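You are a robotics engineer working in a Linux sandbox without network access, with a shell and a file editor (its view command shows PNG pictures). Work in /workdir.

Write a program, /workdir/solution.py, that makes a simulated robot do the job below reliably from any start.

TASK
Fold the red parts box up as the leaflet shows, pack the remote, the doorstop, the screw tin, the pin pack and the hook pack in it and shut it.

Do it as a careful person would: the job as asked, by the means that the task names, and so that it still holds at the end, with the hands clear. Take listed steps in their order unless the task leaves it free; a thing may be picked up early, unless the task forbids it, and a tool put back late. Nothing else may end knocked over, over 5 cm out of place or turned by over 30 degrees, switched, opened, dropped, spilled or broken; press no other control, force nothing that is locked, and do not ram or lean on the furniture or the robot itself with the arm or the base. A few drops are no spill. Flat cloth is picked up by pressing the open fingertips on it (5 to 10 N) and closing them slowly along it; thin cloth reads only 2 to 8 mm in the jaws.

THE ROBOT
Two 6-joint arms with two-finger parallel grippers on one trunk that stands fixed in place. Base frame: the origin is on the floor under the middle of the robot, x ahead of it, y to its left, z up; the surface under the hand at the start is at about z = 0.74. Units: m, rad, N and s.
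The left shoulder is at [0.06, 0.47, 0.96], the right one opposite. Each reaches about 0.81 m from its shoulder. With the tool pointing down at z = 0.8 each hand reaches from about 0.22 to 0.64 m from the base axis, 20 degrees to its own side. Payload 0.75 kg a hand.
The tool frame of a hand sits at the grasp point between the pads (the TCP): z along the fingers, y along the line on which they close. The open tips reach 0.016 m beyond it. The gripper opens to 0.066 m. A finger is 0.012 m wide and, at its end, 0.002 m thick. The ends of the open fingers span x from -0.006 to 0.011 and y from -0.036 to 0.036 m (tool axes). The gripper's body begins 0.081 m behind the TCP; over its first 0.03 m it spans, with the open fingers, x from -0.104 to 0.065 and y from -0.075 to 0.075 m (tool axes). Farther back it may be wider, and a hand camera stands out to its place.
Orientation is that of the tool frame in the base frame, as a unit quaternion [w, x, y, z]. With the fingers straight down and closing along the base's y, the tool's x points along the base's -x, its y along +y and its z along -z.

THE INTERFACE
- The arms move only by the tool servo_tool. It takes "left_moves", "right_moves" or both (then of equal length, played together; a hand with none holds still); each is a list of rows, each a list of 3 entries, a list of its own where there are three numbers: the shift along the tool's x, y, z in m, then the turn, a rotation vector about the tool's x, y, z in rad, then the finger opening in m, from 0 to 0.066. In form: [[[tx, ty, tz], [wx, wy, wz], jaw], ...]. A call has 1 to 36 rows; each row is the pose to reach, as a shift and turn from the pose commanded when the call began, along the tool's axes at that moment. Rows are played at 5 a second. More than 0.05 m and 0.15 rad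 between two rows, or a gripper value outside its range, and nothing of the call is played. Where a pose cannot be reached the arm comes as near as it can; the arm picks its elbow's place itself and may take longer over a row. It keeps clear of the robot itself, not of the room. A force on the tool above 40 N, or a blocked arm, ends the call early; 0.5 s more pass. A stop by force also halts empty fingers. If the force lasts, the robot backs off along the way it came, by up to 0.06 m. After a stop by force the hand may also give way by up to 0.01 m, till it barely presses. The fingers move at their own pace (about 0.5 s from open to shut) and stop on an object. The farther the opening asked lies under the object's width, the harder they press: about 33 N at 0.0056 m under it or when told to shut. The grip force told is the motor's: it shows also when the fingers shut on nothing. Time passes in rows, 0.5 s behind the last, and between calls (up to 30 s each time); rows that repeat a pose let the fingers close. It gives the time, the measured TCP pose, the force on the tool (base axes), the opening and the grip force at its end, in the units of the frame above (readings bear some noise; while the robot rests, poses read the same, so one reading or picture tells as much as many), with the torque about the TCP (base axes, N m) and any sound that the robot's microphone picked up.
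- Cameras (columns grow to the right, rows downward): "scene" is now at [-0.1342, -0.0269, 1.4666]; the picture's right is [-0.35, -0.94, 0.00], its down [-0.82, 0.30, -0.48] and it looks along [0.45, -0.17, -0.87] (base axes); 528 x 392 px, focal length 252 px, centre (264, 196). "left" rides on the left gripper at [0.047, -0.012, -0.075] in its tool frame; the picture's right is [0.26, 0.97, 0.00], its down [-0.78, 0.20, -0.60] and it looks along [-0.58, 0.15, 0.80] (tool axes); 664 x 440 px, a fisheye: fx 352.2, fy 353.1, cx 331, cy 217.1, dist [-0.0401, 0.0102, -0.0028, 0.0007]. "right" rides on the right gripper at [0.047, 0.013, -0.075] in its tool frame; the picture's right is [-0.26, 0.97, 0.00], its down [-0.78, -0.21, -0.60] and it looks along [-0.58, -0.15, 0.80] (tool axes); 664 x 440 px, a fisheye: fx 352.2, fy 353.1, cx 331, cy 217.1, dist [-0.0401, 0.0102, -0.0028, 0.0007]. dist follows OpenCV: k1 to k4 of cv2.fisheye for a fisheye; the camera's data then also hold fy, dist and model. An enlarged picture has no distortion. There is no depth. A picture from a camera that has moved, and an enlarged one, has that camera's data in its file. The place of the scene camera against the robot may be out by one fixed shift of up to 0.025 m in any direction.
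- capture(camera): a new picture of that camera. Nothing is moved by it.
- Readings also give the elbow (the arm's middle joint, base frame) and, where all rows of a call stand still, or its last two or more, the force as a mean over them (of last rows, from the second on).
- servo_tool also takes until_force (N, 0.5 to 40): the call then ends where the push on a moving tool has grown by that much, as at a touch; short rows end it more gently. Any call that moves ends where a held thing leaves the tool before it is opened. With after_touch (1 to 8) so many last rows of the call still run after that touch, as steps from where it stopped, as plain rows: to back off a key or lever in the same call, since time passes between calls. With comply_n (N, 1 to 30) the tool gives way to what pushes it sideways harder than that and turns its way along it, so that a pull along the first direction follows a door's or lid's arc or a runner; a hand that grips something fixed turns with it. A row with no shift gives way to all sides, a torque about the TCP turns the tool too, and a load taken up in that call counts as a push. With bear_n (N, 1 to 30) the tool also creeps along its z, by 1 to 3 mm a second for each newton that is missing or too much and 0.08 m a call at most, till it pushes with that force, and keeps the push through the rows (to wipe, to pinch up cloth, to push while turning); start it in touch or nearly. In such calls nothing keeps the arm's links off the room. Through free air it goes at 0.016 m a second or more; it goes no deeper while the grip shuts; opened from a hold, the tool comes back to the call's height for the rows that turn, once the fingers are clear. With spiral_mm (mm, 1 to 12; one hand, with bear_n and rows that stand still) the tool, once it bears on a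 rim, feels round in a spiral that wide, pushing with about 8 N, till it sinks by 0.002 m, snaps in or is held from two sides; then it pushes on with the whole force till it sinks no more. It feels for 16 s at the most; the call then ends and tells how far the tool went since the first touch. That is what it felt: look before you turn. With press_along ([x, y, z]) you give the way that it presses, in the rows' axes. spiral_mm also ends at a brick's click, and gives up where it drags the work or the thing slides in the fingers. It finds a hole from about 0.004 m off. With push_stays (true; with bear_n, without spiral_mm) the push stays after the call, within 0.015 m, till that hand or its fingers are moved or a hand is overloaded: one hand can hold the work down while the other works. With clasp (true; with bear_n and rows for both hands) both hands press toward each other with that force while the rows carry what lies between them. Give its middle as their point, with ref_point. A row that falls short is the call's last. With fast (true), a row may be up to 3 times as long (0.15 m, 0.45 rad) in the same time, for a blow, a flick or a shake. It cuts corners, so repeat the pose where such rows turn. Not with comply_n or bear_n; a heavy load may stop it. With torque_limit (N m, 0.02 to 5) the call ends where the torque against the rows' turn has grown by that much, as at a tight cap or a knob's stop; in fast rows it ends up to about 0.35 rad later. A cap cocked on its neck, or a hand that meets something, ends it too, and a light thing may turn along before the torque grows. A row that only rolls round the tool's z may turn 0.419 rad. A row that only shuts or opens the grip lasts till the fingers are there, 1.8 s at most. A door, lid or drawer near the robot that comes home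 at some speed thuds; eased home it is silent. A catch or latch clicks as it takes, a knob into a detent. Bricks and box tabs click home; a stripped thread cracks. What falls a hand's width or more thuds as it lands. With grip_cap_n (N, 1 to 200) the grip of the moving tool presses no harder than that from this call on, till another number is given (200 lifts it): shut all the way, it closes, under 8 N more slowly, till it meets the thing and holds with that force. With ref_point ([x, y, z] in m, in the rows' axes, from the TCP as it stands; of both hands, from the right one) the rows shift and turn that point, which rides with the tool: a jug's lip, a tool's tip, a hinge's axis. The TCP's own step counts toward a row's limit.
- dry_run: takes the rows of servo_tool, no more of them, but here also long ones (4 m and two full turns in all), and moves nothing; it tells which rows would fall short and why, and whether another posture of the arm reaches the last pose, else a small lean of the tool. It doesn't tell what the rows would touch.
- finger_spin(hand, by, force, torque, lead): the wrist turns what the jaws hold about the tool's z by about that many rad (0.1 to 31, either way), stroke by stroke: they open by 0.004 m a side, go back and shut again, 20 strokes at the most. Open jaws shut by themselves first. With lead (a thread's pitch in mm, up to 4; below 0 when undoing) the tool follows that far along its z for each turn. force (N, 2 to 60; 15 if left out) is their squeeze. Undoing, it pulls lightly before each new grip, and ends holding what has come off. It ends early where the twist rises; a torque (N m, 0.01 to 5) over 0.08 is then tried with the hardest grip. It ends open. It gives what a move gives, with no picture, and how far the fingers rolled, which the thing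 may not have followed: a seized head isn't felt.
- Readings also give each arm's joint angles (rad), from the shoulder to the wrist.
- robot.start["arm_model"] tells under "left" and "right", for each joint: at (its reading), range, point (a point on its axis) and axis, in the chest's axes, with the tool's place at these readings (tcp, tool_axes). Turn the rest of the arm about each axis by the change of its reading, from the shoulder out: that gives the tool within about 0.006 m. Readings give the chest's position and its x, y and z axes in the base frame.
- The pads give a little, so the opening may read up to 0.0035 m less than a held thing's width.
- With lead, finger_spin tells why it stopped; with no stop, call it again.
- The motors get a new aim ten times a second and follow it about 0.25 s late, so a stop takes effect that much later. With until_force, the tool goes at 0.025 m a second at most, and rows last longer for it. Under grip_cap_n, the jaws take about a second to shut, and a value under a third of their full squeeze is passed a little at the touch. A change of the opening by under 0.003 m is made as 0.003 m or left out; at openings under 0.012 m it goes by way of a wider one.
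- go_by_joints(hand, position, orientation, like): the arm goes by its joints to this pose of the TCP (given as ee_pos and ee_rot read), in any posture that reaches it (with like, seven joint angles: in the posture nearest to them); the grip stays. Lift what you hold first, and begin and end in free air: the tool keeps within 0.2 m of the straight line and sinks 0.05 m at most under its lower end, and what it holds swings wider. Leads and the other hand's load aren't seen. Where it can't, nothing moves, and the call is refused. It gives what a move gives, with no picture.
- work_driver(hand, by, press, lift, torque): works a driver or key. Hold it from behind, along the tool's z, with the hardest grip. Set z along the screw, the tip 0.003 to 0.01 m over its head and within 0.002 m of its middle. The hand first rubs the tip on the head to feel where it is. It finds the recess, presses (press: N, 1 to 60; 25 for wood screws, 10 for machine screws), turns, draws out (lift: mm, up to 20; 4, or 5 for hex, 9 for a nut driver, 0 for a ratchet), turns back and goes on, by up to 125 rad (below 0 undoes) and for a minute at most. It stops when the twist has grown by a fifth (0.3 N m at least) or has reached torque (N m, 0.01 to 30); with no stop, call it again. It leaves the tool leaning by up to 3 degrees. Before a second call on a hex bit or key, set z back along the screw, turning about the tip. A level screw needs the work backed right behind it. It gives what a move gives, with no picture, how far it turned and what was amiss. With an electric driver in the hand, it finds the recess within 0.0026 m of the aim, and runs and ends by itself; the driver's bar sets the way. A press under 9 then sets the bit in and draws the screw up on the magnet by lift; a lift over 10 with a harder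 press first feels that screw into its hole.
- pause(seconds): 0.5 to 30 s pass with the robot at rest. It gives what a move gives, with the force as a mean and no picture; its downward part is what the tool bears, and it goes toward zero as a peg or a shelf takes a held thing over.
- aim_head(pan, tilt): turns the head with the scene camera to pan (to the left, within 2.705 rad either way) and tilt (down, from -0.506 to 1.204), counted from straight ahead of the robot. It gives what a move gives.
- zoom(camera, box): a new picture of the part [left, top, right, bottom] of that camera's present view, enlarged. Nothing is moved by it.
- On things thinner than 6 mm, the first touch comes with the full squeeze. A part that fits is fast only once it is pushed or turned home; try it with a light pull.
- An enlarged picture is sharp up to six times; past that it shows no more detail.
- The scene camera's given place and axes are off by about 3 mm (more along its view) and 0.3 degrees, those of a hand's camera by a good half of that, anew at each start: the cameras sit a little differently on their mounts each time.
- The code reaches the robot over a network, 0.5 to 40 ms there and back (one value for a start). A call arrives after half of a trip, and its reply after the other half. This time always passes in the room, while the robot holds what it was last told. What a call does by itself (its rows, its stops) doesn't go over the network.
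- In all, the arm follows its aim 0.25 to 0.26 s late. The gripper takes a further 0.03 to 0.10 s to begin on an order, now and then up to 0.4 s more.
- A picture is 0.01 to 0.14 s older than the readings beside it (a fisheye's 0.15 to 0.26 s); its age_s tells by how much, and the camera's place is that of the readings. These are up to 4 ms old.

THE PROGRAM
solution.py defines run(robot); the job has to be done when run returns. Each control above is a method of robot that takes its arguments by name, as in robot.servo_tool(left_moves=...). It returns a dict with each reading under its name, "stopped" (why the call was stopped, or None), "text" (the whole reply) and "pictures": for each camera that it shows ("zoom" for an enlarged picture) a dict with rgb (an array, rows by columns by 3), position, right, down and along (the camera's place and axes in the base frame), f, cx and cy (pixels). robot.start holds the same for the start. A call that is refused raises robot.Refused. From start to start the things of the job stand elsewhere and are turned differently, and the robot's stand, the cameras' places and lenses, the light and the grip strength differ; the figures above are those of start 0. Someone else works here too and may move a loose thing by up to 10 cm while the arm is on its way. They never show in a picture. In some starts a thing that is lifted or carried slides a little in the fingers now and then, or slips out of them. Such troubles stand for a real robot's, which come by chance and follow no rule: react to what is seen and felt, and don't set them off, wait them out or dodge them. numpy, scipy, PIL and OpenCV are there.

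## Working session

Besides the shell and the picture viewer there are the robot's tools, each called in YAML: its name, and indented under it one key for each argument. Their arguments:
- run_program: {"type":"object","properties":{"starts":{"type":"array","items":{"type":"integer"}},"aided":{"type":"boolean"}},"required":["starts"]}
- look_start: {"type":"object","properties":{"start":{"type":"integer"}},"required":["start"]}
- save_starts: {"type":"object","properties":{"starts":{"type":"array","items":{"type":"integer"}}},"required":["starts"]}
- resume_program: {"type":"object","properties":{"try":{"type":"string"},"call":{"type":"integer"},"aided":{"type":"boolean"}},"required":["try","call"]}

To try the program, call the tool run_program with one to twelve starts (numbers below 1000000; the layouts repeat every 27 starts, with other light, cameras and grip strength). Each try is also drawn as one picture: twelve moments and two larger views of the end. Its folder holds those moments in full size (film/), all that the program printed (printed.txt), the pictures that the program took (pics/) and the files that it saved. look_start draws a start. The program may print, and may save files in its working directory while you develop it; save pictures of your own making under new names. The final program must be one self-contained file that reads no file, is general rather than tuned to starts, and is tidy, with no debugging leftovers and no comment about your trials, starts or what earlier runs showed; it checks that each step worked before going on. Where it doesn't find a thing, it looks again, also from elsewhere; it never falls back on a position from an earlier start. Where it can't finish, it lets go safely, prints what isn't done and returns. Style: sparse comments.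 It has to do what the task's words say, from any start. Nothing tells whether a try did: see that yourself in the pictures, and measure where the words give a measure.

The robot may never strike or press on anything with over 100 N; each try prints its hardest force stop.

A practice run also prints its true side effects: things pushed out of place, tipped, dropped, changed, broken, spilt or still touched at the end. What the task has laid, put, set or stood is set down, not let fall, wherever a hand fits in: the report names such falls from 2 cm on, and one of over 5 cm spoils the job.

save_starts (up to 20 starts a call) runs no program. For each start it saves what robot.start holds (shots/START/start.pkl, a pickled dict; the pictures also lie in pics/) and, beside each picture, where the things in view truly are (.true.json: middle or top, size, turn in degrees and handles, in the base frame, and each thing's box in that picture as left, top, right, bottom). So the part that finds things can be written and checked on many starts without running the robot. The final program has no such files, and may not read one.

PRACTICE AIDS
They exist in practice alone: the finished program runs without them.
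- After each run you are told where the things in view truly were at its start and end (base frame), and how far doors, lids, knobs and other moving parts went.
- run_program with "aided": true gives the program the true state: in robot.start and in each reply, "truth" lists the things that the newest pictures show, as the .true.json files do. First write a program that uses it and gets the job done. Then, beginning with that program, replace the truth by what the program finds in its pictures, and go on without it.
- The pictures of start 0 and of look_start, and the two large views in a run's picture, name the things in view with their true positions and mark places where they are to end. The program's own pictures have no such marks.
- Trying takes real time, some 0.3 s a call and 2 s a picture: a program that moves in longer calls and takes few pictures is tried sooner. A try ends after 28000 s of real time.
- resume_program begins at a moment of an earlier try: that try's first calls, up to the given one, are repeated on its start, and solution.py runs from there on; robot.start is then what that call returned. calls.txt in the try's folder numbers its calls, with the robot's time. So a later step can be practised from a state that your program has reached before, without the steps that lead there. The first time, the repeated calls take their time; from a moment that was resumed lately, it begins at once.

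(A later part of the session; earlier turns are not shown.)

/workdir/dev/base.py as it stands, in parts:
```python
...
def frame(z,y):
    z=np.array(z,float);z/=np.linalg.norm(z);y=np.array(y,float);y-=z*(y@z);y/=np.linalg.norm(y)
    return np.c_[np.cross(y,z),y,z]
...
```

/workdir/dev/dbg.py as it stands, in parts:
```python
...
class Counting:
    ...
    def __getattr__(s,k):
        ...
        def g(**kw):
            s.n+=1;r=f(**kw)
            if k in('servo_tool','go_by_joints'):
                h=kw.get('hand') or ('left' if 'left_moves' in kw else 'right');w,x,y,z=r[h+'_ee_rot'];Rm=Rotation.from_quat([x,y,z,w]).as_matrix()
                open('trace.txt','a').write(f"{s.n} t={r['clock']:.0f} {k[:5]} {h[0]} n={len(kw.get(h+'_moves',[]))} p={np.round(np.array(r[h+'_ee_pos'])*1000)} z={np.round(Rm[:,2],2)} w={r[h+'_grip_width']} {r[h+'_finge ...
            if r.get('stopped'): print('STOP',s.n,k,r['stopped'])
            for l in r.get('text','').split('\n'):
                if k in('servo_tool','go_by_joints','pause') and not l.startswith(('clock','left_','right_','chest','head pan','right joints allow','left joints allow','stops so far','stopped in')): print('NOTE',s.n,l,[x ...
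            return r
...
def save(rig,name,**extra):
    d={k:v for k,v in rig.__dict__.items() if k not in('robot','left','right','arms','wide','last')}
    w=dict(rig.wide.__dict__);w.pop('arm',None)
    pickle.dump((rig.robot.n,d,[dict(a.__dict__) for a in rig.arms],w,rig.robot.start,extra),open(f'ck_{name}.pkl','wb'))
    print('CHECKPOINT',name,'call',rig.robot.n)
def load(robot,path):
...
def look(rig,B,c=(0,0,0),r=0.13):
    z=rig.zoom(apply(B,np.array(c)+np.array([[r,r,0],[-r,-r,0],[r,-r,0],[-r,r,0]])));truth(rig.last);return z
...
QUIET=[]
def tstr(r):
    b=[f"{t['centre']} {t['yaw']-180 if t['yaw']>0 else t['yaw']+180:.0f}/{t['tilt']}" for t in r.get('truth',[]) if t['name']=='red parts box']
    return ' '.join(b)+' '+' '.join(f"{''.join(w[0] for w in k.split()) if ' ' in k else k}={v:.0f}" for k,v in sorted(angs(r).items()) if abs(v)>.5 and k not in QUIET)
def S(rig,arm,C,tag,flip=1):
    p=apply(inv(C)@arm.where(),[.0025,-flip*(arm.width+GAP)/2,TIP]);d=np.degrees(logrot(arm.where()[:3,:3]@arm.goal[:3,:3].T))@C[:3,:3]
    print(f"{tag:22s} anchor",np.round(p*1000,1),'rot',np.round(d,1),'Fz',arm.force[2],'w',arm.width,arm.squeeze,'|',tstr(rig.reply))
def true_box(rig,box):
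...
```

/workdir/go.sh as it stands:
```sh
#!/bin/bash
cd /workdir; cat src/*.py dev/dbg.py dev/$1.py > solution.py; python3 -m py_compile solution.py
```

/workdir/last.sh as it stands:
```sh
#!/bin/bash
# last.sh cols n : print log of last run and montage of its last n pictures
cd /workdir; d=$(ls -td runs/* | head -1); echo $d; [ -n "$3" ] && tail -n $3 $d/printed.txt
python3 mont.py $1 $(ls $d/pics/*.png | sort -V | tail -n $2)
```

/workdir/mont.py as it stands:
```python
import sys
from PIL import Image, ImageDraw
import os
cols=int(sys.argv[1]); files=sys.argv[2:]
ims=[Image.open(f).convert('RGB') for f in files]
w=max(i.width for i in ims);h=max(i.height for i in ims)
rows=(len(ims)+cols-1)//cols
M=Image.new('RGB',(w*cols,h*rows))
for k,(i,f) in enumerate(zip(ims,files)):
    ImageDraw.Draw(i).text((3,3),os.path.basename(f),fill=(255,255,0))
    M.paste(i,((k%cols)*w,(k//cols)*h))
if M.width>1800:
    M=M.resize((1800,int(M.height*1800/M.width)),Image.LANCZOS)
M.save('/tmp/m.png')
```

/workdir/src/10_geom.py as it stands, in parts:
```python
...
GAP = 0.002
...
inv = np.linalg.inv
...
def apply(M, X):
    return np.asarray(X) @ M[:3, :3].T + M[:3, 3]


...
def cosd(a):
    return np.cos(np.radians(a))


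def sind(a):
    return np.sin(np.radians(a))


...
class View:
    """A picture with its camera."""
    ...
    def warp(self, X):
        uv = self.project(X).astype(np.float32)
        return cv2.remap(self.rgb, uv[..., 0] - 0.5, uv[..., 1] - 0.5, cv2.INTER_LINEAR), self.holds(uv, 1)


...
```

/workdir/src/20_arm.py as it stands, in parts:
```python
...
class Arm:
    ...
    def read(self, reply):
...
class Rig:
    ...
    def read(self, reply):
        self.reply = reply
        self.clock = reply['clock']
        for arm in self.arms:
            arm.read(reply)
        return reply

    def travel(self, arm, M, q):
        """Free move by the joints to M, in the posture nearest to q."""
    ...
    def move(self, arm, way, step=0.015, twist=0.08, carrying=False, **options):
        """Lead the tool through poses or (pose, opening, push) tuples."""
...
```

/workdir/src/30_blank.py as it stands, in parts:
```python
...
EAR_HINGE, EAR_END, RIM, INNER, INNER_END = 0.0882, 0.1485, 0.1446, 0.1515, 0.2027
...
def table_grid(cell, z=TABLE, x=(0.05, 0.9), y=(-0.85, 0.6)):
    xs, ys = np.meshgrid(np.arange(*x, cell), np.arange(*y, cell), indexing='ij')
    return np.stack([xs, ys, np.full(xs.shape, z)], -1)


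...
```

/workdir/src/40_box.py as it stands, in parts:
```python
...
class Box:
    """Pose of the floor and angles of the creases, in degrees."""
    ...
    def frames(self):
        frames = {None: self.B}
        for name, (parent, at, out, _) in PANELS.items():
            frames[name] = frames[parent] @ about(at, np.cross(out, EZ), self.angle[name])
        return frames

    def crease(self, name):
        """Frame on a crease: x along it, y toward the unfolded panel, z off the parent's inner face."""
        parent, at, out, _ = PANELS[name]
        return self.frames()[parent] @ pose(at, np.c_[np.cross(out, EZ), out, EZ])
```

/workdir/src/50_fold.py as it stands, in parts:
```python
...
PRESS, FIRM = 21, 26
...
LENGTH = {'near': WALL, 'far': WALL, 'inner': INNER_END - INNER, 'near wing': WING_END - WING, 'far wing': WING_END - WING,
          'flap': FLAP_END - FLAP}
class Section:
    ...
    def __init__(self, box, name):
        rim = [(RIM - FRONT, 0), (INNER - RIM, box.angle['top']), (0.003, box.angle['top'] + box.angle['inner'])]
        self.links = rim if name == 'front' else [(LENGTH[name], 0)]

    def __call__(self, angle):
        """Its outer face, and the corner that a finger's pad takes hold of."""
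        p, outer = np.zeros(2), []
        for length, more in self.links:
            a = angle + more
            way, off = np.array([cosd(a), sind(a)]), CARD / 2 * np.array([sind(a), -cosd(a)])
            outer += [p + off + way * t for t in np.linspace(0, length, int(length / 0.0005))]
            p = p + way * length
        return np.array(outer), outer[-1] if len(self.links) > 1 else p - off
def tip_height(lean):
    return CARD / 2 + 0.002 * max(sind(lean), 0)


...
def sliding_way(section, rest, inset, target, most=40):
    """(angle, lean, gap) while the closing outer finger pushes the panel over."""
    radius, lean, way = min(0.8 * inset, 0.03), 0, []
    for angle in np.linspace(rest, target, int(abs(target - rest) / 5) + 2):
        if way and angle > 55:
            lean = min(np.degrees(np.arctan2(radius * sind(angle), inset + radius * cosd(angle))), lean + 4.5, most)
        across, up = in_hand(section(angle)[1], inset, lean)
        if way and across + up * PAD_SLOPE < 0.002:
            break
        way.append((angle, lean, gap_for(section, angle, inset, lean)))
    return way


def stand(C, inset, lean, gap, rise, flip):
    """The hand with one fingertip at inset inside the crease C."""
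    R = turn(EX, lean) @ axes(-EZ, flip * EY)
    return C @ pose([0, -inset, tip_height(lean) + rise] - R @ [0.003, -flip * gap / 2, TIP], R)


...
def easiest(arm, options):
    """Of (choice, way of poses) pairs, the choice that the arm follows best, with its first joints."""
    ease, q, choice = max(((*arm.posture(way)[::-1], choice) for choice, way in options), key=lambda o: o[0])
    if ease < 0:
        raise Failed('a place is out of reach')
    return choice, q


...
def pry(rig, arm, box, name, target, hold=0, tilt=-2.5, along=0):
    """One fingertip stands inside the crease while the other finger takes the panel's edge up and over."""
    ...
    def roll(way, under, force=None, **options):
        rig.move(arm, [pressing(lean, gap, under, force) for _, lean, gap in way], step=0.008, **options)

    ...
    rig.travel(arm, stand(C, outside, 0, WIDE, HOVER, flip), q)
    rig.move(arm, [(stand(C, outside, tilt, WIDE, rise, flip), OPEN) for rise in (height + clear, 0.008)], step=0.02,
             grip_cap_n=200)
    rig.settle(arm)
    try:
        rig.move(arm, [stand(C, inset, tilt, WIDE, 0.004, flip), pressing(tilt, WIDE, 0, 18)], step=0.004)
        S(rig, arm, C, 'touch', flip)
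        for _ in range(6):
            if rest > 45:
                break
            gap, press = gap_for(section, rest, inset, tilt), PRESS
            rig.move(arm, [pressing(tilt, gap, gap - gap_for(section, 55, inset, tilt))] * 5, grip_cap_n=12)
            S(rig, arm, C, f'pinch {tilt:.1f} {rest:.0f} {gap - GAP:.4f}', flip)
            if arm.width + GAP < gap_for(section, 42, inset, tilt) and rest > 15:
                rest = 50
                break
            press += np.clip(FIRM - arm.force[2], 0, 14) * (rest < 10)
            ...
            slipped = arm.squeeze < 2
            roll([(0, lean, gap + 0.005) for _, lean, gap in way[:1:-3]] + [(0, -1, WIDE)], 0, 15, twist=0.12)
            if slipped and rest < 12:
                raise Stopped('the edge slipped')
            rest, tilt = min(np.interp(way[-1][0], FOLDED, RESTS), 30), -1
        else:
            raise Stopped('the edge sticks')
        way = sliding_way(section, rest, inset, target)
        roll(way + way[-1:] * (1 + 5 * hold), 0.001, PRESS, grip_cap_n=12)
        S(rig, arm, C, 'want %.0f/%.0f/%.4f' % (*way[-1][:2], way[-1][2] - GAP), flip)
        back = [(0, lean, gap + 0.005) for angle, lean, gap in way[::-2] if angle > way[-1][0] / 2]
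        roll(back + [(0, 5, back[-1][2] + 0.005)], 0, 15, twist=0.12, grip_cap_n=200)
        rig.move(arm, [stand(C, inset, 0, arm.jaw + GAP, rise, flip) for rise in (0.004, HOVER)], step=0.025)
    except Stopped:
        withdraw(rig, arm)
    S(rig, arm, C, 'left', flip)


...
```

resume_program:
  try: "036_start4"
  call: 218
  aided: true

```text
start 4: the program ran to its end; ended at 452 s after 28 calls; force stops 1, the hardest at 40 N; side effects: none; picture: runs/037_start4/film.png
truly, at the start (base frame, m): red parts box middle [0.404, -0.175, 0.741], turned 174.0 degrees; remote middle [0.368, 0.081, 0.749], turned 91.0 degrees; red parts box inside top [0.404, -0.177, 0.743], turned 174.0 degrees; doorstop middle [0.33, 0.168, 0.751], turned -145.0 degrees; screw tin middle [0.478, 0.163, 0.75], turned -118.0 degrees; pin pack middle [0.584, 0.048, 0.75], turned 72.0 degrees; hook pack middle [0.697, 0.181, 0.75], turned 92.0 degrees; red parts box right side middle [0.277, -0.162, 0.741], turned to 0.0 degrees (shut 90.0, open 0.0); red parts box right front ear middle [0.289, -0.045, 0.741], turned to -0.0 degrees (shut 90.0, open 0.0); red parts box front wall middle [0.416, -0.057, 0.741], turned to -0.0 degrees (shut 90.0, open 0.0); red parts box right back ear middle [0.265, -0.279, 0.741], turned to 0.0 degrees (shut 90.0, open 0.0); red parts box back wall middle [0.393, -0.293, 0.741], turned to -0.0 degrees (shut 90.0, open 0.0); red parts box wall top middle [0.419, -0.027, 0.741], turned to -0.0 degrees (shut 90.0, open 0.0); red parts box inner wall middle [0.422, 0.002, 0.741], turned to -0.0 degrees (shut 90.0, open 0.0); red parts box left side middle [0.532, -0.188, 0.741], turned to 0.0 degrees (shut 90.0, open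 0.0); red parts box left front ear middle [0.544, -0.071, 0.741], turned to -0.0 degrees (shut 90.0, open 0.0)
truly, at the end (base frame, m): red parts box middle [0.393, -0.249, 0.742], turned -179.0 degrees; remote middle [0.368, 0.081, 0.749], turned 91.0 degrees; red parts box inside top [0.393, -0.25, 0.743], turned -179.0 degrees; doorstop middle [0.33, 0.168, 0.751], turned -145.0 degrees; screw tin middle [0.478, 0.163, 0.75], turned -118.0 degrees; pin pack middle [0.584, 0.048, 0.75], turned 72.0 degrees; hook pack middle [0.697, 0.181, 0.75], turned 92.0 degrees; red parts box inner wall middle [0.391, -0.124, 0.797], turned to 90.4 degrees (shut 90.0, open 0.0); red parts box wall top middle [0.391, -0.111, 0.774], turned to 1.2 degrees (shut 90.0, open 0.0); red parts box front wall middle [0.391, -0.135, 0.757], turned to 35.5 degrees (shut 90.0, open 0.0); red parts box left front ear middle [0.47, -0.157, 0.774], turned to 85.5 degrees (shut 90.0, open 0.0); red parts box right front ear middle [0.313, -0.159, 0.774], turned to 85.1 degrees (shut 90.0, open 0.0); red parts box left side middle [0.5, -0.247, 0.768], turned to 77.7 degrees (shut 90.0, open 0.0); red parts box right side middle [0.286, -0.25, 0.768], turned to 77.3 degrees (shut 90.0, open 0.0); red parts box left back ear middle [0.473, -0.339, 0.774], turned to 84.8 degrees (shut 90.0, open 0.0); red parts box right back ear middle [0.315, -0.344, 0.774], turned to 78.1 degrees (shut 90.0, open 0.0)
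truly, parts that move: red parts box right side turns from 90 (shut) to 0 (open) degrees: 0 at the start, 0 to 91.7 on the way, 77.3 at the end; red parts box right front ear turns from 90 (shut) to 0 (open) degrees: -0 at the start, -0 to 85.4 on the way, 85.1 at the end; red parts box front wall turns from 90 (shut) to 0 (open) degrees: -0 at the start, -0.7 to 75 on the way, 35.5 at the end; red parts box right back ear turns from 90 (shut) to 0 (open) degrees: 0 at the start, -1.1 to 137.2 on the way, 78.1 at the end; red parts box back wall turns from 90 (shut) to 0 (open) degrees: -0 at the start, -0.8 to 0.4 on the way, 0 at the end; red parts box wall top turns from 90 (shut) to 0 (open) degrees: -0 at the start, -0.2 to 12.2 on the way, 1.2 at the end; red parts box inner wall turns from 90 (shut) to 0 (open) degrees: -0 at the start, -0 to 154.9 on the way, 90.4 at the end; red parts box left side turns from 90 (shut) to 0 (open) degrees: 0 at the start, 0 to 78.1 on the way, 77.7 at the end
CHECKPOINT rim call 226
touch                  anchor [-0.4 -7.3  1.7] rot [-0.2  0.2  0. ] Fz 25.7 w 0.0652 0.0 | [0.394, -0.24, 0.742] 0/0 far=78 ffe=86 inner=90 near=78 nfe=85 top=1
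pinch -2.5 0 0.0648    anchor [-0.4 -6.6  1.5] rot [-0.1  0.1  0. ] Fz 26.3 w 0.0641 11.2 | [0.394, -0.24, 0.742] 0/0 far=78 ffe=86 inner=90 near=78 nfe=85 top=1
want 42/36/0.0613      anchor [-2.1 -6.   2.3] rot [-0.6 -0.   0.4] Fz 15.9 w 0.058 8.0 | [0.394, -0.245, 0.741] 1/0 far=78 ffe=86 front=37 inner=97 near=77 nfe=85 top=3
pinch -1.0 16 0.0599   anchor [-2.3 -7.5  1.6] rot [-0.5  0.4 -0.9] Fz 18.0 w 0.0563 12.2 | [0.394, -0.246, 0.742] 1/0 far=78 ffe=86 front=13 inner=90 near=77 nfe=85 top=2
want 56/36/0.0562      anchor [-1.6 -8.1  2.2] rot [-0.4  0.7 -0.4] Fz 18.6 w 0.0552 12.1 | [0.394, -0.246, 0.741] 1/0 far=78 ffe=86 front=50 inner=90 near=77 nfe=85 top=2
pinch -1.0 23 0.0565   anchor [ 1.  -7.7  1.4] rot [-0.8  0.5 -0.1] Fz 18.5 w 0.0454 6.0 | [0.394, -0.246, 0.742] 1/0 far=78 ffe=86 front=35 inner=91 near=77 nfe=85 top=1
want 64/36/0.0520      anchor [ 1.3 -9.3  2.1] rot [-0.7  0.  -0.2] Fz 17.8 w 0.0473 7.3 | [0.394, -0.247, 0.742] 1/0 far=78 ffe=86 front=66 inner=90 near=77 nfe=85 top=1
pinch -1.0 28 0.0538   anchor [ 3.  -9.5  1.7] rot [-1.   0.3 -0.6] Fz 20.8 w 0.04 5.2 | [0.394, -0.247, 0.742] 1/0 far=78 ffe=86 front=43 inner=90 near=77 nfe=85 top=1
want 75/22/0.0350      anchor [  2.4 -10.7   1.5] rot [-0.5  0.1  0.1] Fz 11.5 w 0.0325 0.2 | [0.393, -0.248, 0.741] 1/0 far=78 ffe=86 front=75 inner=90 near=77 nfe=85 top=1
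left                   anchor [  0.5  -5.6 121. ] rot [-0.4  0.3 -0.2] Fz -6.8 w 0.0484 0.0 | [0.393, -0.249, 0.742] 1/0 far=78 ffe=86 front=36 inner=90 near=77 nfe=85 top=1
[0.393, -0.249, 0.742] 1/0 far=78 ffe=86 front=36 inner=90 near=77 nfe=85 top=1
CHECKPOINT front call 246
```

```bash
cd /workdir && python3 - <<'EOF'
s=open('src/50_fold.py').read()
s=s.replace("""        self.links = rim if name == 'front' else [(LENGTH[name], 0)]
""","""        self.links = rim if name == 'front' else [(LENGTH[name], 0)]

    def least_lean(self, angle, inset):
        \"\"\"The lean at which the inner finger clears the inner wall, which rides on the front wall.\"\"\"
        if len(self.links) == 1:
            return 0
        a = angle + self.links[-1][1]
        y, z = self(angle)[1] + (INNER_END - INNER) * np.array([cosd(a), sind(a)])
        return np.degrees(np.arctan2(0.006 - y - inset, z)) - 5
""")
s=s.replace("""lean + 4.5, most)
""","""lean + 4.5, most)
        lean = max(lean, section.least_lean(angle, inset)) if way else 0
""")
s=s.replace("""        roll(way + way[-1:] * (1 + 5 * hold), 0.001, PRESS, grip_cap_n=12)
""","""        roll(way + way[-1:], 0.001, PRESS, grip_cap_n=12)
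        if hold:
            rig.read(rig.robot.pause(seconds=hold))
""")
open('src/50_fold.py','w').write(s)
EOF
cat > dev/e15.py <<'EOF'
def run(robot):
    rig,e=load(robot,'/workdir/runs/037_start4/ck_front.pkl');L,R=rig.arms;box=Box(e['B']);arm=R
    QUIET.extend(['near back ear','far back ear'])
    true_box(rig,box);print(tstr(rig.last))
    for k,(t,hold) in enumerate(((90,1),(90,8),(95,30))):
        box.angle['front']+=0
        pry(rig,arm,box,'front',t,hold)
        true_box(rig,box);print(tstr(rig.last))
        save(rig,f'front{k}',B=box.B)
    rig.robot.pause(seconds=20);true_box(rig,box);print(tstr(rig.last))
EOF
sed -i 's/            if rest > 45:/            if rest > (33 if name == "front" else 45):/' src/50_fold.py
./go.sh e15
```

```text
(no output)
```

resume_program:
  try: "037_start4"
  call: 246
  aided: true

```text
start 4: the program ran to its end; ended at 554 s after 34 calls; force stops 0; side effects: none; picture: runs/038_start4/film.png
truly, at the start (base frame, m): red parts box middle [0.404, -0.175, 0.741], turned 174.0 degrees; remote middle [0.368, 0.081, 0.749], turned 91.0 degrees; red parts box inside top [0.404, -0.177, 0.743], turned 174.0 degrees; doorstop middle [0.33, 0.168, 0.751], turned -145.0 degrees; screw tin middle [0.478, 0.163, 0.75], turned -118.0 degrees; pin pack middle [0.584, 0.048, 0.75], turned 72.0 degrees; hook pack middle [0.697, 0.181, 0.75], turned 92.0 degrees; red parts box right side middle [0.277, -0.162, 0.741], turned to 0.0 degrees (shut 90.0, open 0.0); red parts box right front ear middle [0.289, -0.045, 0.741], turned to -0.0 degrees (shut 90.0, open 0.0); red parts box front wall middle [0.416, -0.057, 0.741], turned to -0.0 degrees (shut 90.0, open 0.0); red parts box right back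 ear middle [0.265, -0.279, 0.741], turned to 0.0 degrees (shut 90.0, open 0.0); red parts box back wall middle [0.393, -0.293, 0.741], turned to -0.0 degrees (shut 90.0, open 0.0); red parts box wall top middle [0.419, -0.027, 0.741], turned to -0.0 degrees (shut 90.0, open 0.0); red parts box inner wall middle [0.422, 0.002, 0.741], turned to -0.0 degrees (shut 90.0, open 0.0); red parts box left side middle [0.532, -0.188, 0.741], turned to 0.0 degrees (shut 90.0, open 0.0); red parts box left front ear middle [0.544, -0.071, 0.741], turned to -0.0 degrees (shut 90.0, open 0.0)
truly, at the end (base frame, m): red parts box middle [0.393, -0.25, 0.742], turned -179.0 degrees; remote middle [0.368, 0.081, 0.749], turned 91.0 degrees; red parts box inside top [0.393, -0.252, 0.743], turned -179.0 degrees; doorstop middle [0.33, 0.168, 0.751], turned -145.0 degrees; screw tin middle [0.478, 0.163, 0.75], turned -118.0 degrees; pin pack middle [0.584, 0.048, 0.75], turned 72.0 degrees; hook pack middle [0.697, 0.181, 0.75], turned 92.0 degrees; red parts box inner wall middle [0.392, -0.146, 0.812], turned to 74.1 degrees (shut 90.0, open 0.0); red parts box wall top middle [0.391, -0.13, 0.79], turned to 0.5 degrees (shut 90.0, open 0.0); red parts box front wall middle [0.392, -0.145, 0.764], turned to 59.4 degrees (shut 90.0, open 0.0); red parts box left front ear middle [0.475, -0.158, 0.777], turned to 85.9 degrees (shut 90.0, open 0.0); red parts box right front ear middle [0.308, -0.16, 0.777], turned to 85.4 degrees (shut 90.0, open 0.0); red parts box left side middle [0.504, -0.248, 0.766], turned to 69.4 degrees (shut 90.0, open 0.0); red parts box right side middle [0.282, -0.251, 0.766], turned to 69.4 degrees (shut 90.0, open 0.0); red parts box left back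 ear middle [0.478, -0.34, 0.777], turned to 84.8 degrees (shut 90.0, open 0.0); red parts box right back ear middle [0.31, -0.345, 0.776], turned to 78.1 degrees (shut 90.0, open 0.0)
truly, parts that move: red parts box right side turns from 90 (shut) to 0 (open) degrees: 0 at the start, 0 to 77.8 on the way, 69.4 at the end; red parts box right front ear turns from 90 (shut) to 0 (open) degrees: -0 at the start, -0 to 146 on the way, 85.4 at the end; red parts box front wall turns from 90 (shut) to 0 (open) degrees: -0 at the start, -0 to 102.3 on the way, 59.4 at the end; red parts box right back ear turns from 90 (shut) to 0 (open) degrees: 0 at the start, 0 to 78.2 on the way, 78.1 at the end; red parts box back wall turns from 90 (shut) to 0 (open) degrees: -0 at the start, -0 to 0.2 on the way, 0 at the end; red parts box wall top turns from 90 (shut) to 0 (open) degrees: -0 at the start, -0 to 3.7 on the way, 0.5 at the end; red parts box inner wall turns from 90 (shut) to 0 (open) degrees: -0 at the start, -0 to 96.6 on the way, 74.1 at the end; red parts box left side turns from 90 (shut) to 0 (open) degrees: 0 at the start, 0 to 77.8 on the way, 69.4 at the end
[0.393, -0.249, 0.742] 1/0 far=78 ffe=86 front=36 inner=90 near=77 nfe=85 top=1
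touch                  anchor [  0.2 -19.4   1.4] rot [-0.3  0.3 -0. ] Fz 27.7 w 0.0661 0.0 | [0.393, -0.249, 0.741] 1/0 far=78 ffe=86 front=36 inner=90 near=77 nfe=85 top=1
want 90/36/0.0432      anchor [  0.4 -19.    1.8] rot [-0.4 -0.2  0.1] Fz 25.9 w 0.0412 0.1 | [0.393, -0.249, 0.741] 1/0 far=77 ffe=108 front=94 inner=84 near=77 nfe=109 top=2
left                   anchor [  0.2 -16.7 120.7] rot [-0.3  0.  -0.2] Fz -6.7 w 0.0605 0.1 | [0.393, -0.25, 0.742] 1/0 far=77 ffe=86 front=49 inner=84 near=77 nfe=85 top=1
[0.393, -0.25, 0.742] 1/0 far=77 ffe=86 front=49 inner=84 near=77 nfe=85 top=1
CHECKPOINT front0 call 256
touch                  anchor [ -0.6 -30.1   1.6] rot [-0.5  0.2  0.1] Fz 24.0 w 0.0658 0.1 | [0.393, -0.25, 0.741] 1/0 far=77 ffe=86 front=49 inner=84 near=77 nfe=85 top=1
want 90/36/0.0517      anchor [  0.1 -30.5   1.5] rot [-0.2  0.1  0.5] Fz 27.2 w 0.0504 0.0 | [0.393, -0.25, 0.741] 1/0 far=76 ffe=116 front=95 inner=80 near=76 nfe=116 top=3
left                   anchor [  1.5 -27.1 122.1] rot [-0.1  0.   0.1] Fz -6.5 w 0.0655 0.1 | [0.393, -0.25, 0.742] 1/0 far=76 ffe=86 front=55 inner=80 near=76 nfe=85 top=1
[0.393, -0.25, 0.742] 1/0 far=76 ffe=86 front=55 inner=80 near=76 nfe=85 top=1
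CHECKPOINT front1 call 267
touch                  anchor [ -0.5 -34.8   1.4] rot [-0.3  0.3  0. ] Fz 29.4 w 0.0655 0.1 | [0.393, -0.25, 0.741] 1/0 far=76 ffe=86 front=55 inner=80 near=76 nfe=85 top=1
want 95/40/0.0531      anchor [ -0.1 -35.3   1.7] rot [-0.2 -0.1 -0.1] Fz 28.1 w 0.0501 0.0 | [0.393, -0.25, 0.741] 1/0 far=70 ffe=139 front=102 inner=75 near=70 nfe=139 top=2
left                   anchor [  0.6 -32.5 119.8] rot [-0.1  0.2 -0.2] Fz -5.8 w 0.0655 0.0 | [0.393, -0.25, 0.742] 1/0 far=69 ffe=86 front=59 inner=74 near=69 nfe=85
[0.393, -0.25, 0.742] 1/0 far=69 ffe=86 front=59 inner=74 near=69 nfe=85
CHECKPOINT front2 call 278
[0.393, -0.25, 0.742] 1/0 far=69 ffe=86 front=59 inner=74 near=69 nfe=85
```

```bash
cd /workdir && cat >> src/50_fold.py <<'EOF'


def straddle(C, y, z, gap, flip, lean=0):
    """The hand across the crease C, its inner fingertip at (y, z) in the crease's frame."""
    return stand(C, -y, lean, gap, z - tip_height(lean), flip)
EOF
cat > dev/e16.py <<'EOF'
def run(robot):
    rig,e=load(robot,'/workdir/runs/037_start4/ck_front.pkl');L,R=rig.arms;box=Box(e['B']);arm=R
    QUIET.extend(['near back ear','far back ear'])
    true_box(rig,box)
    pry(rig,arm,box,'front',85,5)
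    true_box(rig,box);print(tstr(rig.last))
    save(rig,'front',B=box.B)
    C=box.crease('front')
    flip,q=easiest(arm,[(f,[straddle(C,0,.13,.055,f),straddle(C,-.01,.02,.01,f)]) for f in(1,-1)])
    p=apply(inv(C)@box.frames()['inner'],[0,INNER+.040,0])[1:];print('land',p)
    rig.travel(arm,straddle(C,p[0],.13,.055,flip),q)
    def go(y,z,gap,tag='',**o):
        rig.move(arm,[(straddle(C,y,z,gap,flip),gap-GAP)],step=.005,**o);S(rig,arm,C,f'{y:.3f} {z:.3f} {gap:.3f}',flip)
    go(p[0],p[1]+.005,.055,grip_cap_n=200)
    for y,z,g in((-.012,.064,.055),(-.022,.057,.055),(-.03,.048,.05),(-.033,.04,.044),(-.030,.032,.036),(-.022,.025,.027),(-.014,.02,.018)):
        go(y,z,g)
        if z in(.057,.04,.02): look(rig,box.B,(0,.09,.03),.09)
    rig.move(arm,[(straddle(C,-.009,.02,.011,flip),0)]*6);S(rig,arm,C,'pinch',flip);look(rig,box.B,(0,.09,.03),.09)
    save(rig,'pinch',B=box.B,flip=flip)
EOF
./go.sh e16
```

```text
(no output)
```

resume_program:
  try: "037_start4"
  call: 246
  aided: true

```text
start 4: the program crashed; ended at 484 s after 22 calls; force stops 1, the hardest at 40 N; side effects: parts box inner is still touched; picture: runs/039_start4/film.png
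truly, at the start (base frame, m): red parts box middle [0.404, -0.175, 0.741], turned 174.0 degrees; remote middle [0.368, 0.081, 0.749], turned 91.0 degrees; red parts box inside top [0.404, -0.177, 0.743], turned 174.0 degrees; doorstop middle [0.33, 0.168, 0.751], turned -145.0 degrees; screw tin middle [0.478, 0.163, 0.75], turned -118.0 degrees; pin pack middle [0.584, 0.048, 0.75], turned 72.0 degrees; hook pack middle [0.697, 0.181, 0.75], turned 92.0 degrees; red parts box right side middle [0.277, -0.162, 0.741], turned to 0.0 degrees (shut 90.0, open 0.0); red parts box right front ear middle [0.289, -0.045, 0.741], turned to -0.0 degrees (shut 90.0, open 0.0); red parts box front wall middle [0.416, -0.057, 0.741], turned to -0.0 degrees (shut 90.0, open 0.0); red parts box right back ear middle [0.265, -0.279, 0.741], turned to 0.0 degrees (shut 90.0, open 0.0); red parts box back wall middle [0.393, -0.293, 0.741], turned to -0.0 degrees (shut 90.0, open 0.0); red parts box wall top middle [0.419, -0.027, 0.741], turned to -0.0 degrees (shut 90.0, open 0.0); red parts box inner wall middle [0.422, 0.002, 0.741], turned to -0.0 degrees (shut 90.0, open 0.0); red parts box left side middle [0.532, -0.188, 0.741], turned to 0.0 degrees (shut 90.0, open 0.0); red parts box left front ear middle [0.544, -0.071, 0.741], turned to -0.0 degrees (shut 90.0, open 0.0)
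truly, at the end (base frame, m): red parts box middle [0.399, -0.258, 0.742], turned -179.0 degrees; remote middle [0.368, 0.081, 0.749], turned 91.0 degrees; red parts box inside top [0.399, -0.26, 0.743], turned -179.0 degrees; doorstop middle [0.33, 0.168, 0.751], turned -145.0 degrees; screw tin middle [0.478, 0.163, 0.75], turned -118.0 degrees; pin pack middle [0.584, 0.048, 0.75], turned 72.0 degrees; hook pack middle [0.697, 0.181, 0.75], turned 92.0 degrees; red parts box inner wall middle [0.398, -0.168, 0.794], turned to 115.3 degrees (shut 90.0, open 0.0); red parts box wall top middle [0.397, -0.143, 0.793], turned to 3.3 degrees (shut 90.0, open 0.0); red parts box front wall middle [0.397, -0.155, 0.766], turned to 64.9 degrees (shut 90.0, open 0.0); red parts box right front ear middle [0.325, -0.176, 0.768], turned to 100.9 degrees (shut 90.0, open 0.0); red parts box right side middle [0.297, -0.259, 0.768], turned to 90.7 degrees (shut 90.0, open 0.0); red parts box left side middle [0.5, -0.257, 0.768], turned to 90.7 degrees (shut 90.0, open 0.0); red parts box left back ear middle [0.472, -0.348, 0.768], turned to 84.7 degrees (shut 90.0, open 0.0); red parts box right back ear middle [0.327, -0.353, 0.768], turned to 78.0 degrees (shut 90.0, open 0.0); red parts box back wall middle [0.4, -0.376, 0.742], turned to -0.0 degrees (shut 90.0, open 0.0)
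truly, parts that move: red parts box right side turns from 90 (shut) to 0 (open) degrees: 0 at the start, 0 to 91.3 on the way, 90.7 at the end; red parts box right front ear turns from 90 (shut) to 0 (open) degrees: -0 at the start, -0 to 111.1 on the way, 100.9 at the end; red parts box front wall turns from 90 (shut) to 0 (open) degrees: -0 at the start, -0 to 87.9 on the way, 64.9 at the end; red parts box right back ear turns from 90 (shut) to 0 (open) degrees: 0 at the start, 0 to 78.1 on the way, 78 at the end; red parts box back wall turns from 90 (shut) to 0 (open) degrees: -0 at the start, -0 to -0 on the way, -0 at the end; red parts box wall top turns from 90 (shut) to 0 (open) degrees: -0 at the start, -0 to 3.3 on the way, 3.3 at the end; red parts box inner wall turns from 90 (shut) to 0 (open) degrees: -0 at the start, -0 to 115.5 on the way, 115.3 at the end; red parts box left side turns from 90 (shut) to 0 (open) degrees: 0 at the start, 0 to 91.2 on the way, 90.7 at the end
nner=87 near=77 nfe=85 top=1
CHECKPOINT front call 258
land [0.0109 0.0736]
0.011 0.079 0.055      anchor [-0.5 10.8 78.8] rot [-0.2 -0.1  0.2] Fz 3.6 w 0.0524 0.0 | [0.393, -0.251, 0.742] 1/0 far=77 ffe=86 front=49 inner=87 near=77 nfe=85 top=1
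-0.012 0.064 0.055     anchor [ -1.1 -10.3  64.7] rot [ 0.2 -0.2  0.3] Fz -1.6 w 0.0524 0.2 | [0.393, -0.256, 0.741] 1/0 far=77 ffe=86 front=54 inner=105 near=77 nfe=86 top=2
-0.022 0.057 0.055     anchor [ -1.  -17.4  63.6] rot [ 0.7 -0.6  0.4] Fz 2.7 w 0.0524 0.1 | [0.393, -0.256, 0.741] 1/0 far=78 ffe=95 front=60 inner=105 near=77 nfe=96 top=2
   TRUTH box [0.393, -0.256, 0.741] yaw -179.0 tilt 0; inner wall=105; wall top=2; front wall=60; right front ear=96; left front ear=95; right side=77; left side=78; left back ear=85; right back ear=78
-0.030 0.048 0.050     anchor [ -0.8 -23.1  61.7] rot [ 1.  -0.9  0.2] Fz 13.6 w 0.0496 1.5 | [0.393, -0.256, 0.741] 1/0 far=79 ffe=103 front=66 inner=105 near=78 nfe=104 top=2
-0.033 0.040 0.044     anchor [  1.  -26.3  54.6] rot [ 1.1 -1.3 -0.1] Fz 20.3 w 0.0423 2.0 | [0.395, -0.254, 0.742] 1/0 far=89 ffe=110 front=69 inner=112 near=89 nfe=111 top=3
   TRUTH box [0.395, -0.254, 0.742] yaw -179.0 tilt 0; inner wall=112; wall top=3; front wall=68; right front ear=110; left front ear=109; right side=89; left side=89; left back ear=85; right back ear=78
-0.030 0.032 0.036     anchor [  1.5 -21.   52.9] rot [ 1.7 -1.6  0.3] Fz 34.0 w 0.0375 10.0 | [0.395, -0.257, 0.741] 1/0 far=91 ffe=105 front=65 inner=116 near=91 nfe=107 top=3
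STOP 268 servo_tool stopped in row 2 (right hand): the force on the tool passed its limit at 40 N (the readings are from after the stop); the commanded pose is now the measured one
Traceback (most recent call last):
  File "solution.py", line 934, in run
    go(y,z,g)
    ~~^^^^^^^
  File "solution.py", line 931, in go
    rig.move(arm,[(straddle(C,y,z,gap,flip),gap-GAP)],step=.005,**o);S(rig,arm,C,f'{y:.3f} {z:.3f} {gap:.3f}',flip)
    ~~~~~~~~^^^^^^^^^^^^^^^^^^^^^^^^^^^^^^^^^^^^^^^^^^^^^^^^^^^^^^^^
  File "solution.py", line 387, in move
    raise Stopped(why)
<run_path>.Stopped: stopped in row 2 (right hand): the force on the tool passed its limit at 40 N (the readings are from after the stop); the commanded pose is now the measured one
```

```bash
cd /workdir && head -9 $(ls -td runs/* | head -1)/printed.txt | cut -c1-200; ./last.sh 3 5
```

```text
touch                  anchor [ -1.  -19.4   1.5] rot [ 0.1  0.1 -0.2] Fz 25.0 w 0.0658 0.3 | [0.393, -0.249, 0.741] 1/0 far=78 ffe=86 front=36 inner=90 near=77 nfe=85 top=1
want 85/32/0.0445      anchor [ -1.  -19.1   1.9] rot [-0.5 -0.4  0.2] Fz 13.5 w 0.0434 0.1 | [0.393, -0.249, 0.741] 1/0 far=77 ffe=89 front=88 inner=88 near=77 nfe=93 top=1
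left                   anchor [  0.5 -15.9 122.9] rot [ 0.2 -0.2 -0.3] Fz -6.6 w 0.0644 0.3 | [0.393, -0.251, 0.742] 1/0 far=77 ffe=86 front=49 inner=87 near=77 nfe=85 top=1
[0.393, -0.251, 0.742] 1/0 far=77 ffe=86 front=49 inner=87 near=77 nfe=85 top=1
CHECKPOINT front call 258
land [0.0109 0.0736]
0.011 0.079 0.055      anchor [-0.5 10.8 78.8] rot [-0.2 -0.1  0.2] Fz 3.6 w 0.0524 0.0 | [0.393, -0.251, 0.742] 1/0 far=77 ffe=86 front=49 inner=87 near=77 nfe=85 top=1
-0.012 0.064 0.055     anchor [ -1.1 -10.3  64.7] rot [ 0.2 -0.2  0.3] Fz -1.6 w 0.0524 0.2 | [0.393, -0.256, 0.741] 1/0 far=77 ffe=86 front=54 inner=105 near=77 nfe=86 top=2
-0.022 0.057 0.055     anchor [ -1.  -17.4  63.6] rot [ 0.7 -0.6  0.4] Fz 2.7 w 0.0524 0.1 | [0.393, -0.256, 0.741] 1/0 far=78 ffe=95 front=60 inner=105 near=77 nfe=96 top=2
runs/039_start4
```

View /tmp/m.png

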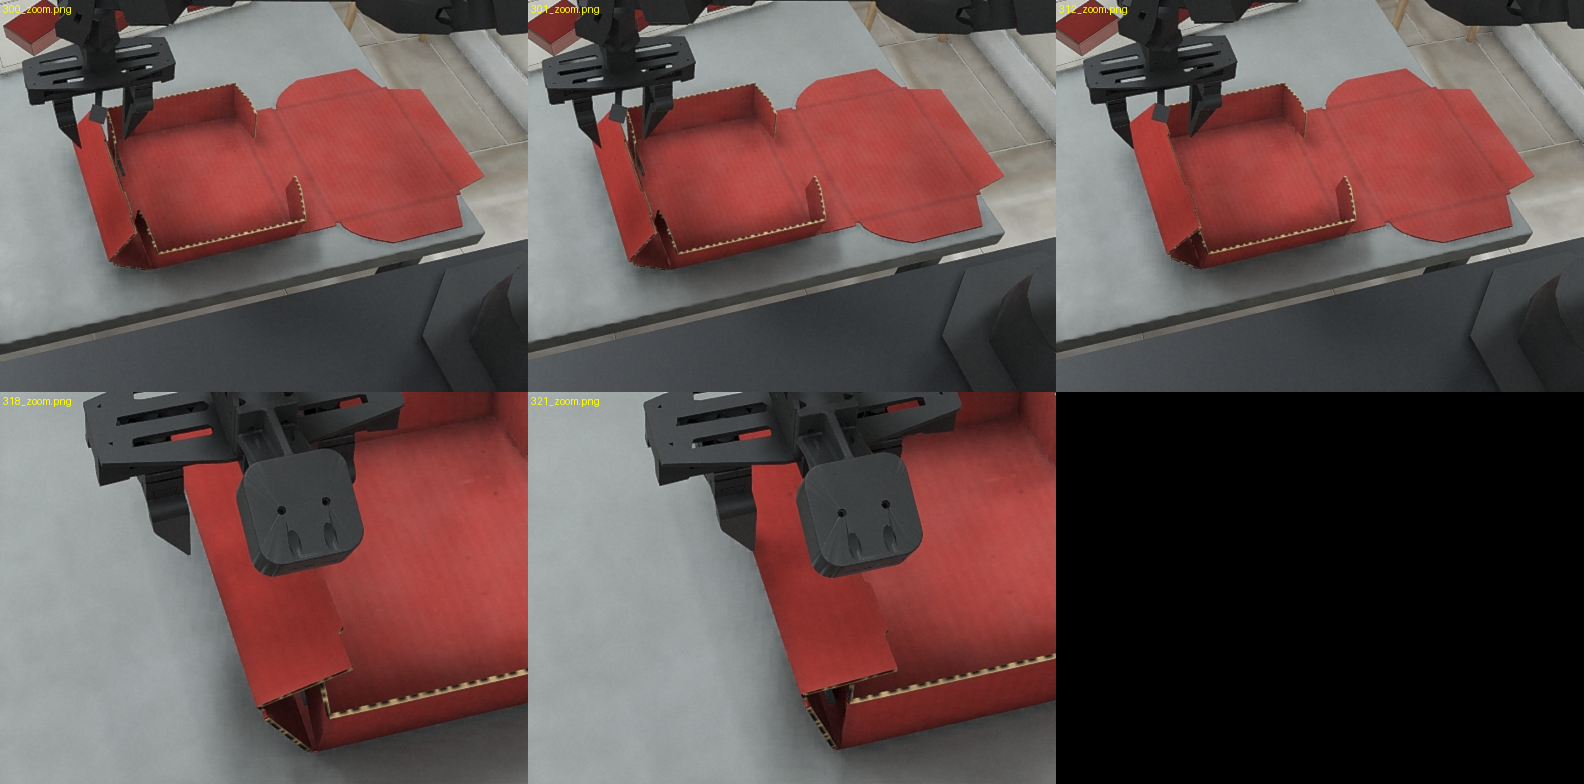

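```bash
cd /workdir && cat > dev/layouts.py <<'EOF'
import json,glob,pickle,numpy as np,cv2,sys
src=''.join(open(f).read() for f in sorted(glob.glob('/workdir/src/*.py')));exec(src)
poses=pickle.load(open('/workdir/dev/poses.pkl','rb'))
ims=[]
for s in range(20):
    T={}
    for f in glob.glob(f'/workdir/shots/{s}/pics/*.true.json'):
        j=json.load(open(f));j=j if isinstance(j,list) else j.get('things',j)
        for t in j: T[t['name']]=t
    st=pickle.load(open(f'/workdir/shots/{s}/start.pkl','rb'));v=View(st['pictures']['scene'])
    c=.003;g=table_grid(c,x=(0.15,0.87),y=(-0.8,0.46))[::-1,::-1];im,ok=v.warp(g);im=im*ok[...,None];im=np.ascontiguousarray(im[...,::-1]).astype(np.uint8)
    px=lambda p:(int((g[0,0,1]-p[1])/c),int((g[0,0,0]-p[0])/c))
    for sh in(.47,-.47): cv2.circle(im,px((.06,sh)),int(.585/c),(0,255,255),1)
    cv2.rectangle(im,px((.245,.02)),px((.465,-.22)),(255,255,0),1)
    o=[]
    for n in('remote','doorstop','screw tin','pin pack','hook pack'):
        if n in T:
            p=T[n].get('centre') or T[n].get('middle');cv2.circle(im,px(p),3,(0,255,0),-1);o.append(f'{n[:3]}({p[0]:.2f},{p[1]:.2f})')
    cv2.putText(im,str(s),(3,16),0,.6,(255,255,255),2);ims.append(im);print(s,np.round(poses[s][:2],2),round(np.degrees(poses[s][2])),*o)
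cv2.imwrite('/tmp/m.png',np.vstack([np.hstack(ims[k:k+4]) for k in range(0,20,4)]))
EOF
python3 dev/layouts.py
```

```text
0 [ 0.37 -0.19] 359 rem(0.32,0.06) doo(0.39,0.15) scr(0.62,0.10) pin(0.61,-0.07) hoo(0.52,0.07)
1 [ 0.42 -0.17] -34 rem(0.35,0.11) doo(0.37,0.25) scr(0.55,0.23) pin(0.65,0.15) hoo(0.52,0.11)
2 [ 0.48 -0.28] -339 rem(0.37,0.15) doo(0.33,0.05) scr(0.45,0.08) pin(0.56,0.04) hoo(0.54,0.14)
3 [ 0.46 -0.28] -337 rem(0.34,0.00) doo(0.60,0.11) scr(0.41,0.08) pin(0.31,0.14) hoo(0.57,-0.06)
4 [ 0.4  -0.17] -6 rem(0.37,0.08) doo(0.33,0.17) scr(0.48,0.16) pin(0.58,0.05) hoo(0.70,0.18)
5 [ 0.39 -0.35] -349 rem(0.37,-0.02) doo(0.29,0.10) scr(0.40,0.12) pin(0.52,0.05) hoo(0.60,-0.05)
6 [ 0.39 -0.23] -2 rem(0.38,0.03) doo(0.31,0.13) scr(0.52,-0.00) pin(0.58,0.13) hoo(0.46,0.14)
7 [ 0.43 -0.19] -29 rem(0.59,0.13) doo(0.31,0.14) scr(0.62,0.26) pin(0.40,0.26) hoo(0.49,0.10)
8 [ 0.43 -0.2 ] -331 rem(0.49,0.17) doo(0.32,0.22) scr(0.64,0.22) pin(0.59,0.13) hoo(0.36,0.13)
9 [ 0.45 -0.16] 717 rem(0.34,0.13) doo(0.42,0.23) scr(0.49,0.11) pin(0.61,0.07) hoo(0.58,0.19)
10 [ 0.36 -0.22] -13 rem(0.29,0.17) doo(0.58,0.17) scr(0.38,0.09) pin(0.45,0.21) hoo(0.49,0.03)
11 [ 0.34 -0.25] -5 rem(0.39,0.10) doo(0.41,0.20) scr(0.30,0.19) pin(0.52,0.15) hoo(0.50,-0.01)
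12 [ 0.42 -0.25] -343 rem(0.30,0.02) doo(0.42,0.18) scr(0.43,0.06) pin(0.63,0.17) hoo(0.59,-0.04)
13 [ 0.45 -0.2 ] -351 rem(0.35,0.09) doo(0.45,0.23) scr(0.32,0.22) pin(0.65,0.21) hoo(0.54,0.14)
14 [ 0.45 -0.18] -395 rem(0.37,0.13) doo(0.38,0.22) scr(0.52,0.20) pin(0.55,0.11) hoo(0.65,0.13)
15 [ 0.43 -0.28] -37 rem(0.37,0.08) doo(0.47,0.17) scr(0.57,0.03) pin(0.51,0.10) hoo(0.49,-0.01)
16 [ 0.47 -0.24] -1 rem(0.35,-0.01) doo(0.47,0.13) scr(0.35,0.08) pin(0.64,0.15) hoo(0.55,0.02)
17 [ 0.37 -0.25] -384 rem(0.32,0.01) doo(0.35,0.13) scr(0.45,0.07) pin(0.60,0.10) hoo(0.55,-0.03)
18 [ 0.39 -0.11] -351 rem(0.32,0.14) doo(0.32,0.28) scr(0.44,0.25) pin(0.63,0.23) hoo(0.57,0.14)
19 [ 0.44 -0.25] -12 rem(0.45,0.07) doo(0.38,0.22) scr(0.59,0.10) pin(0.33,-0.02) hoo(0.53,0.20)
```

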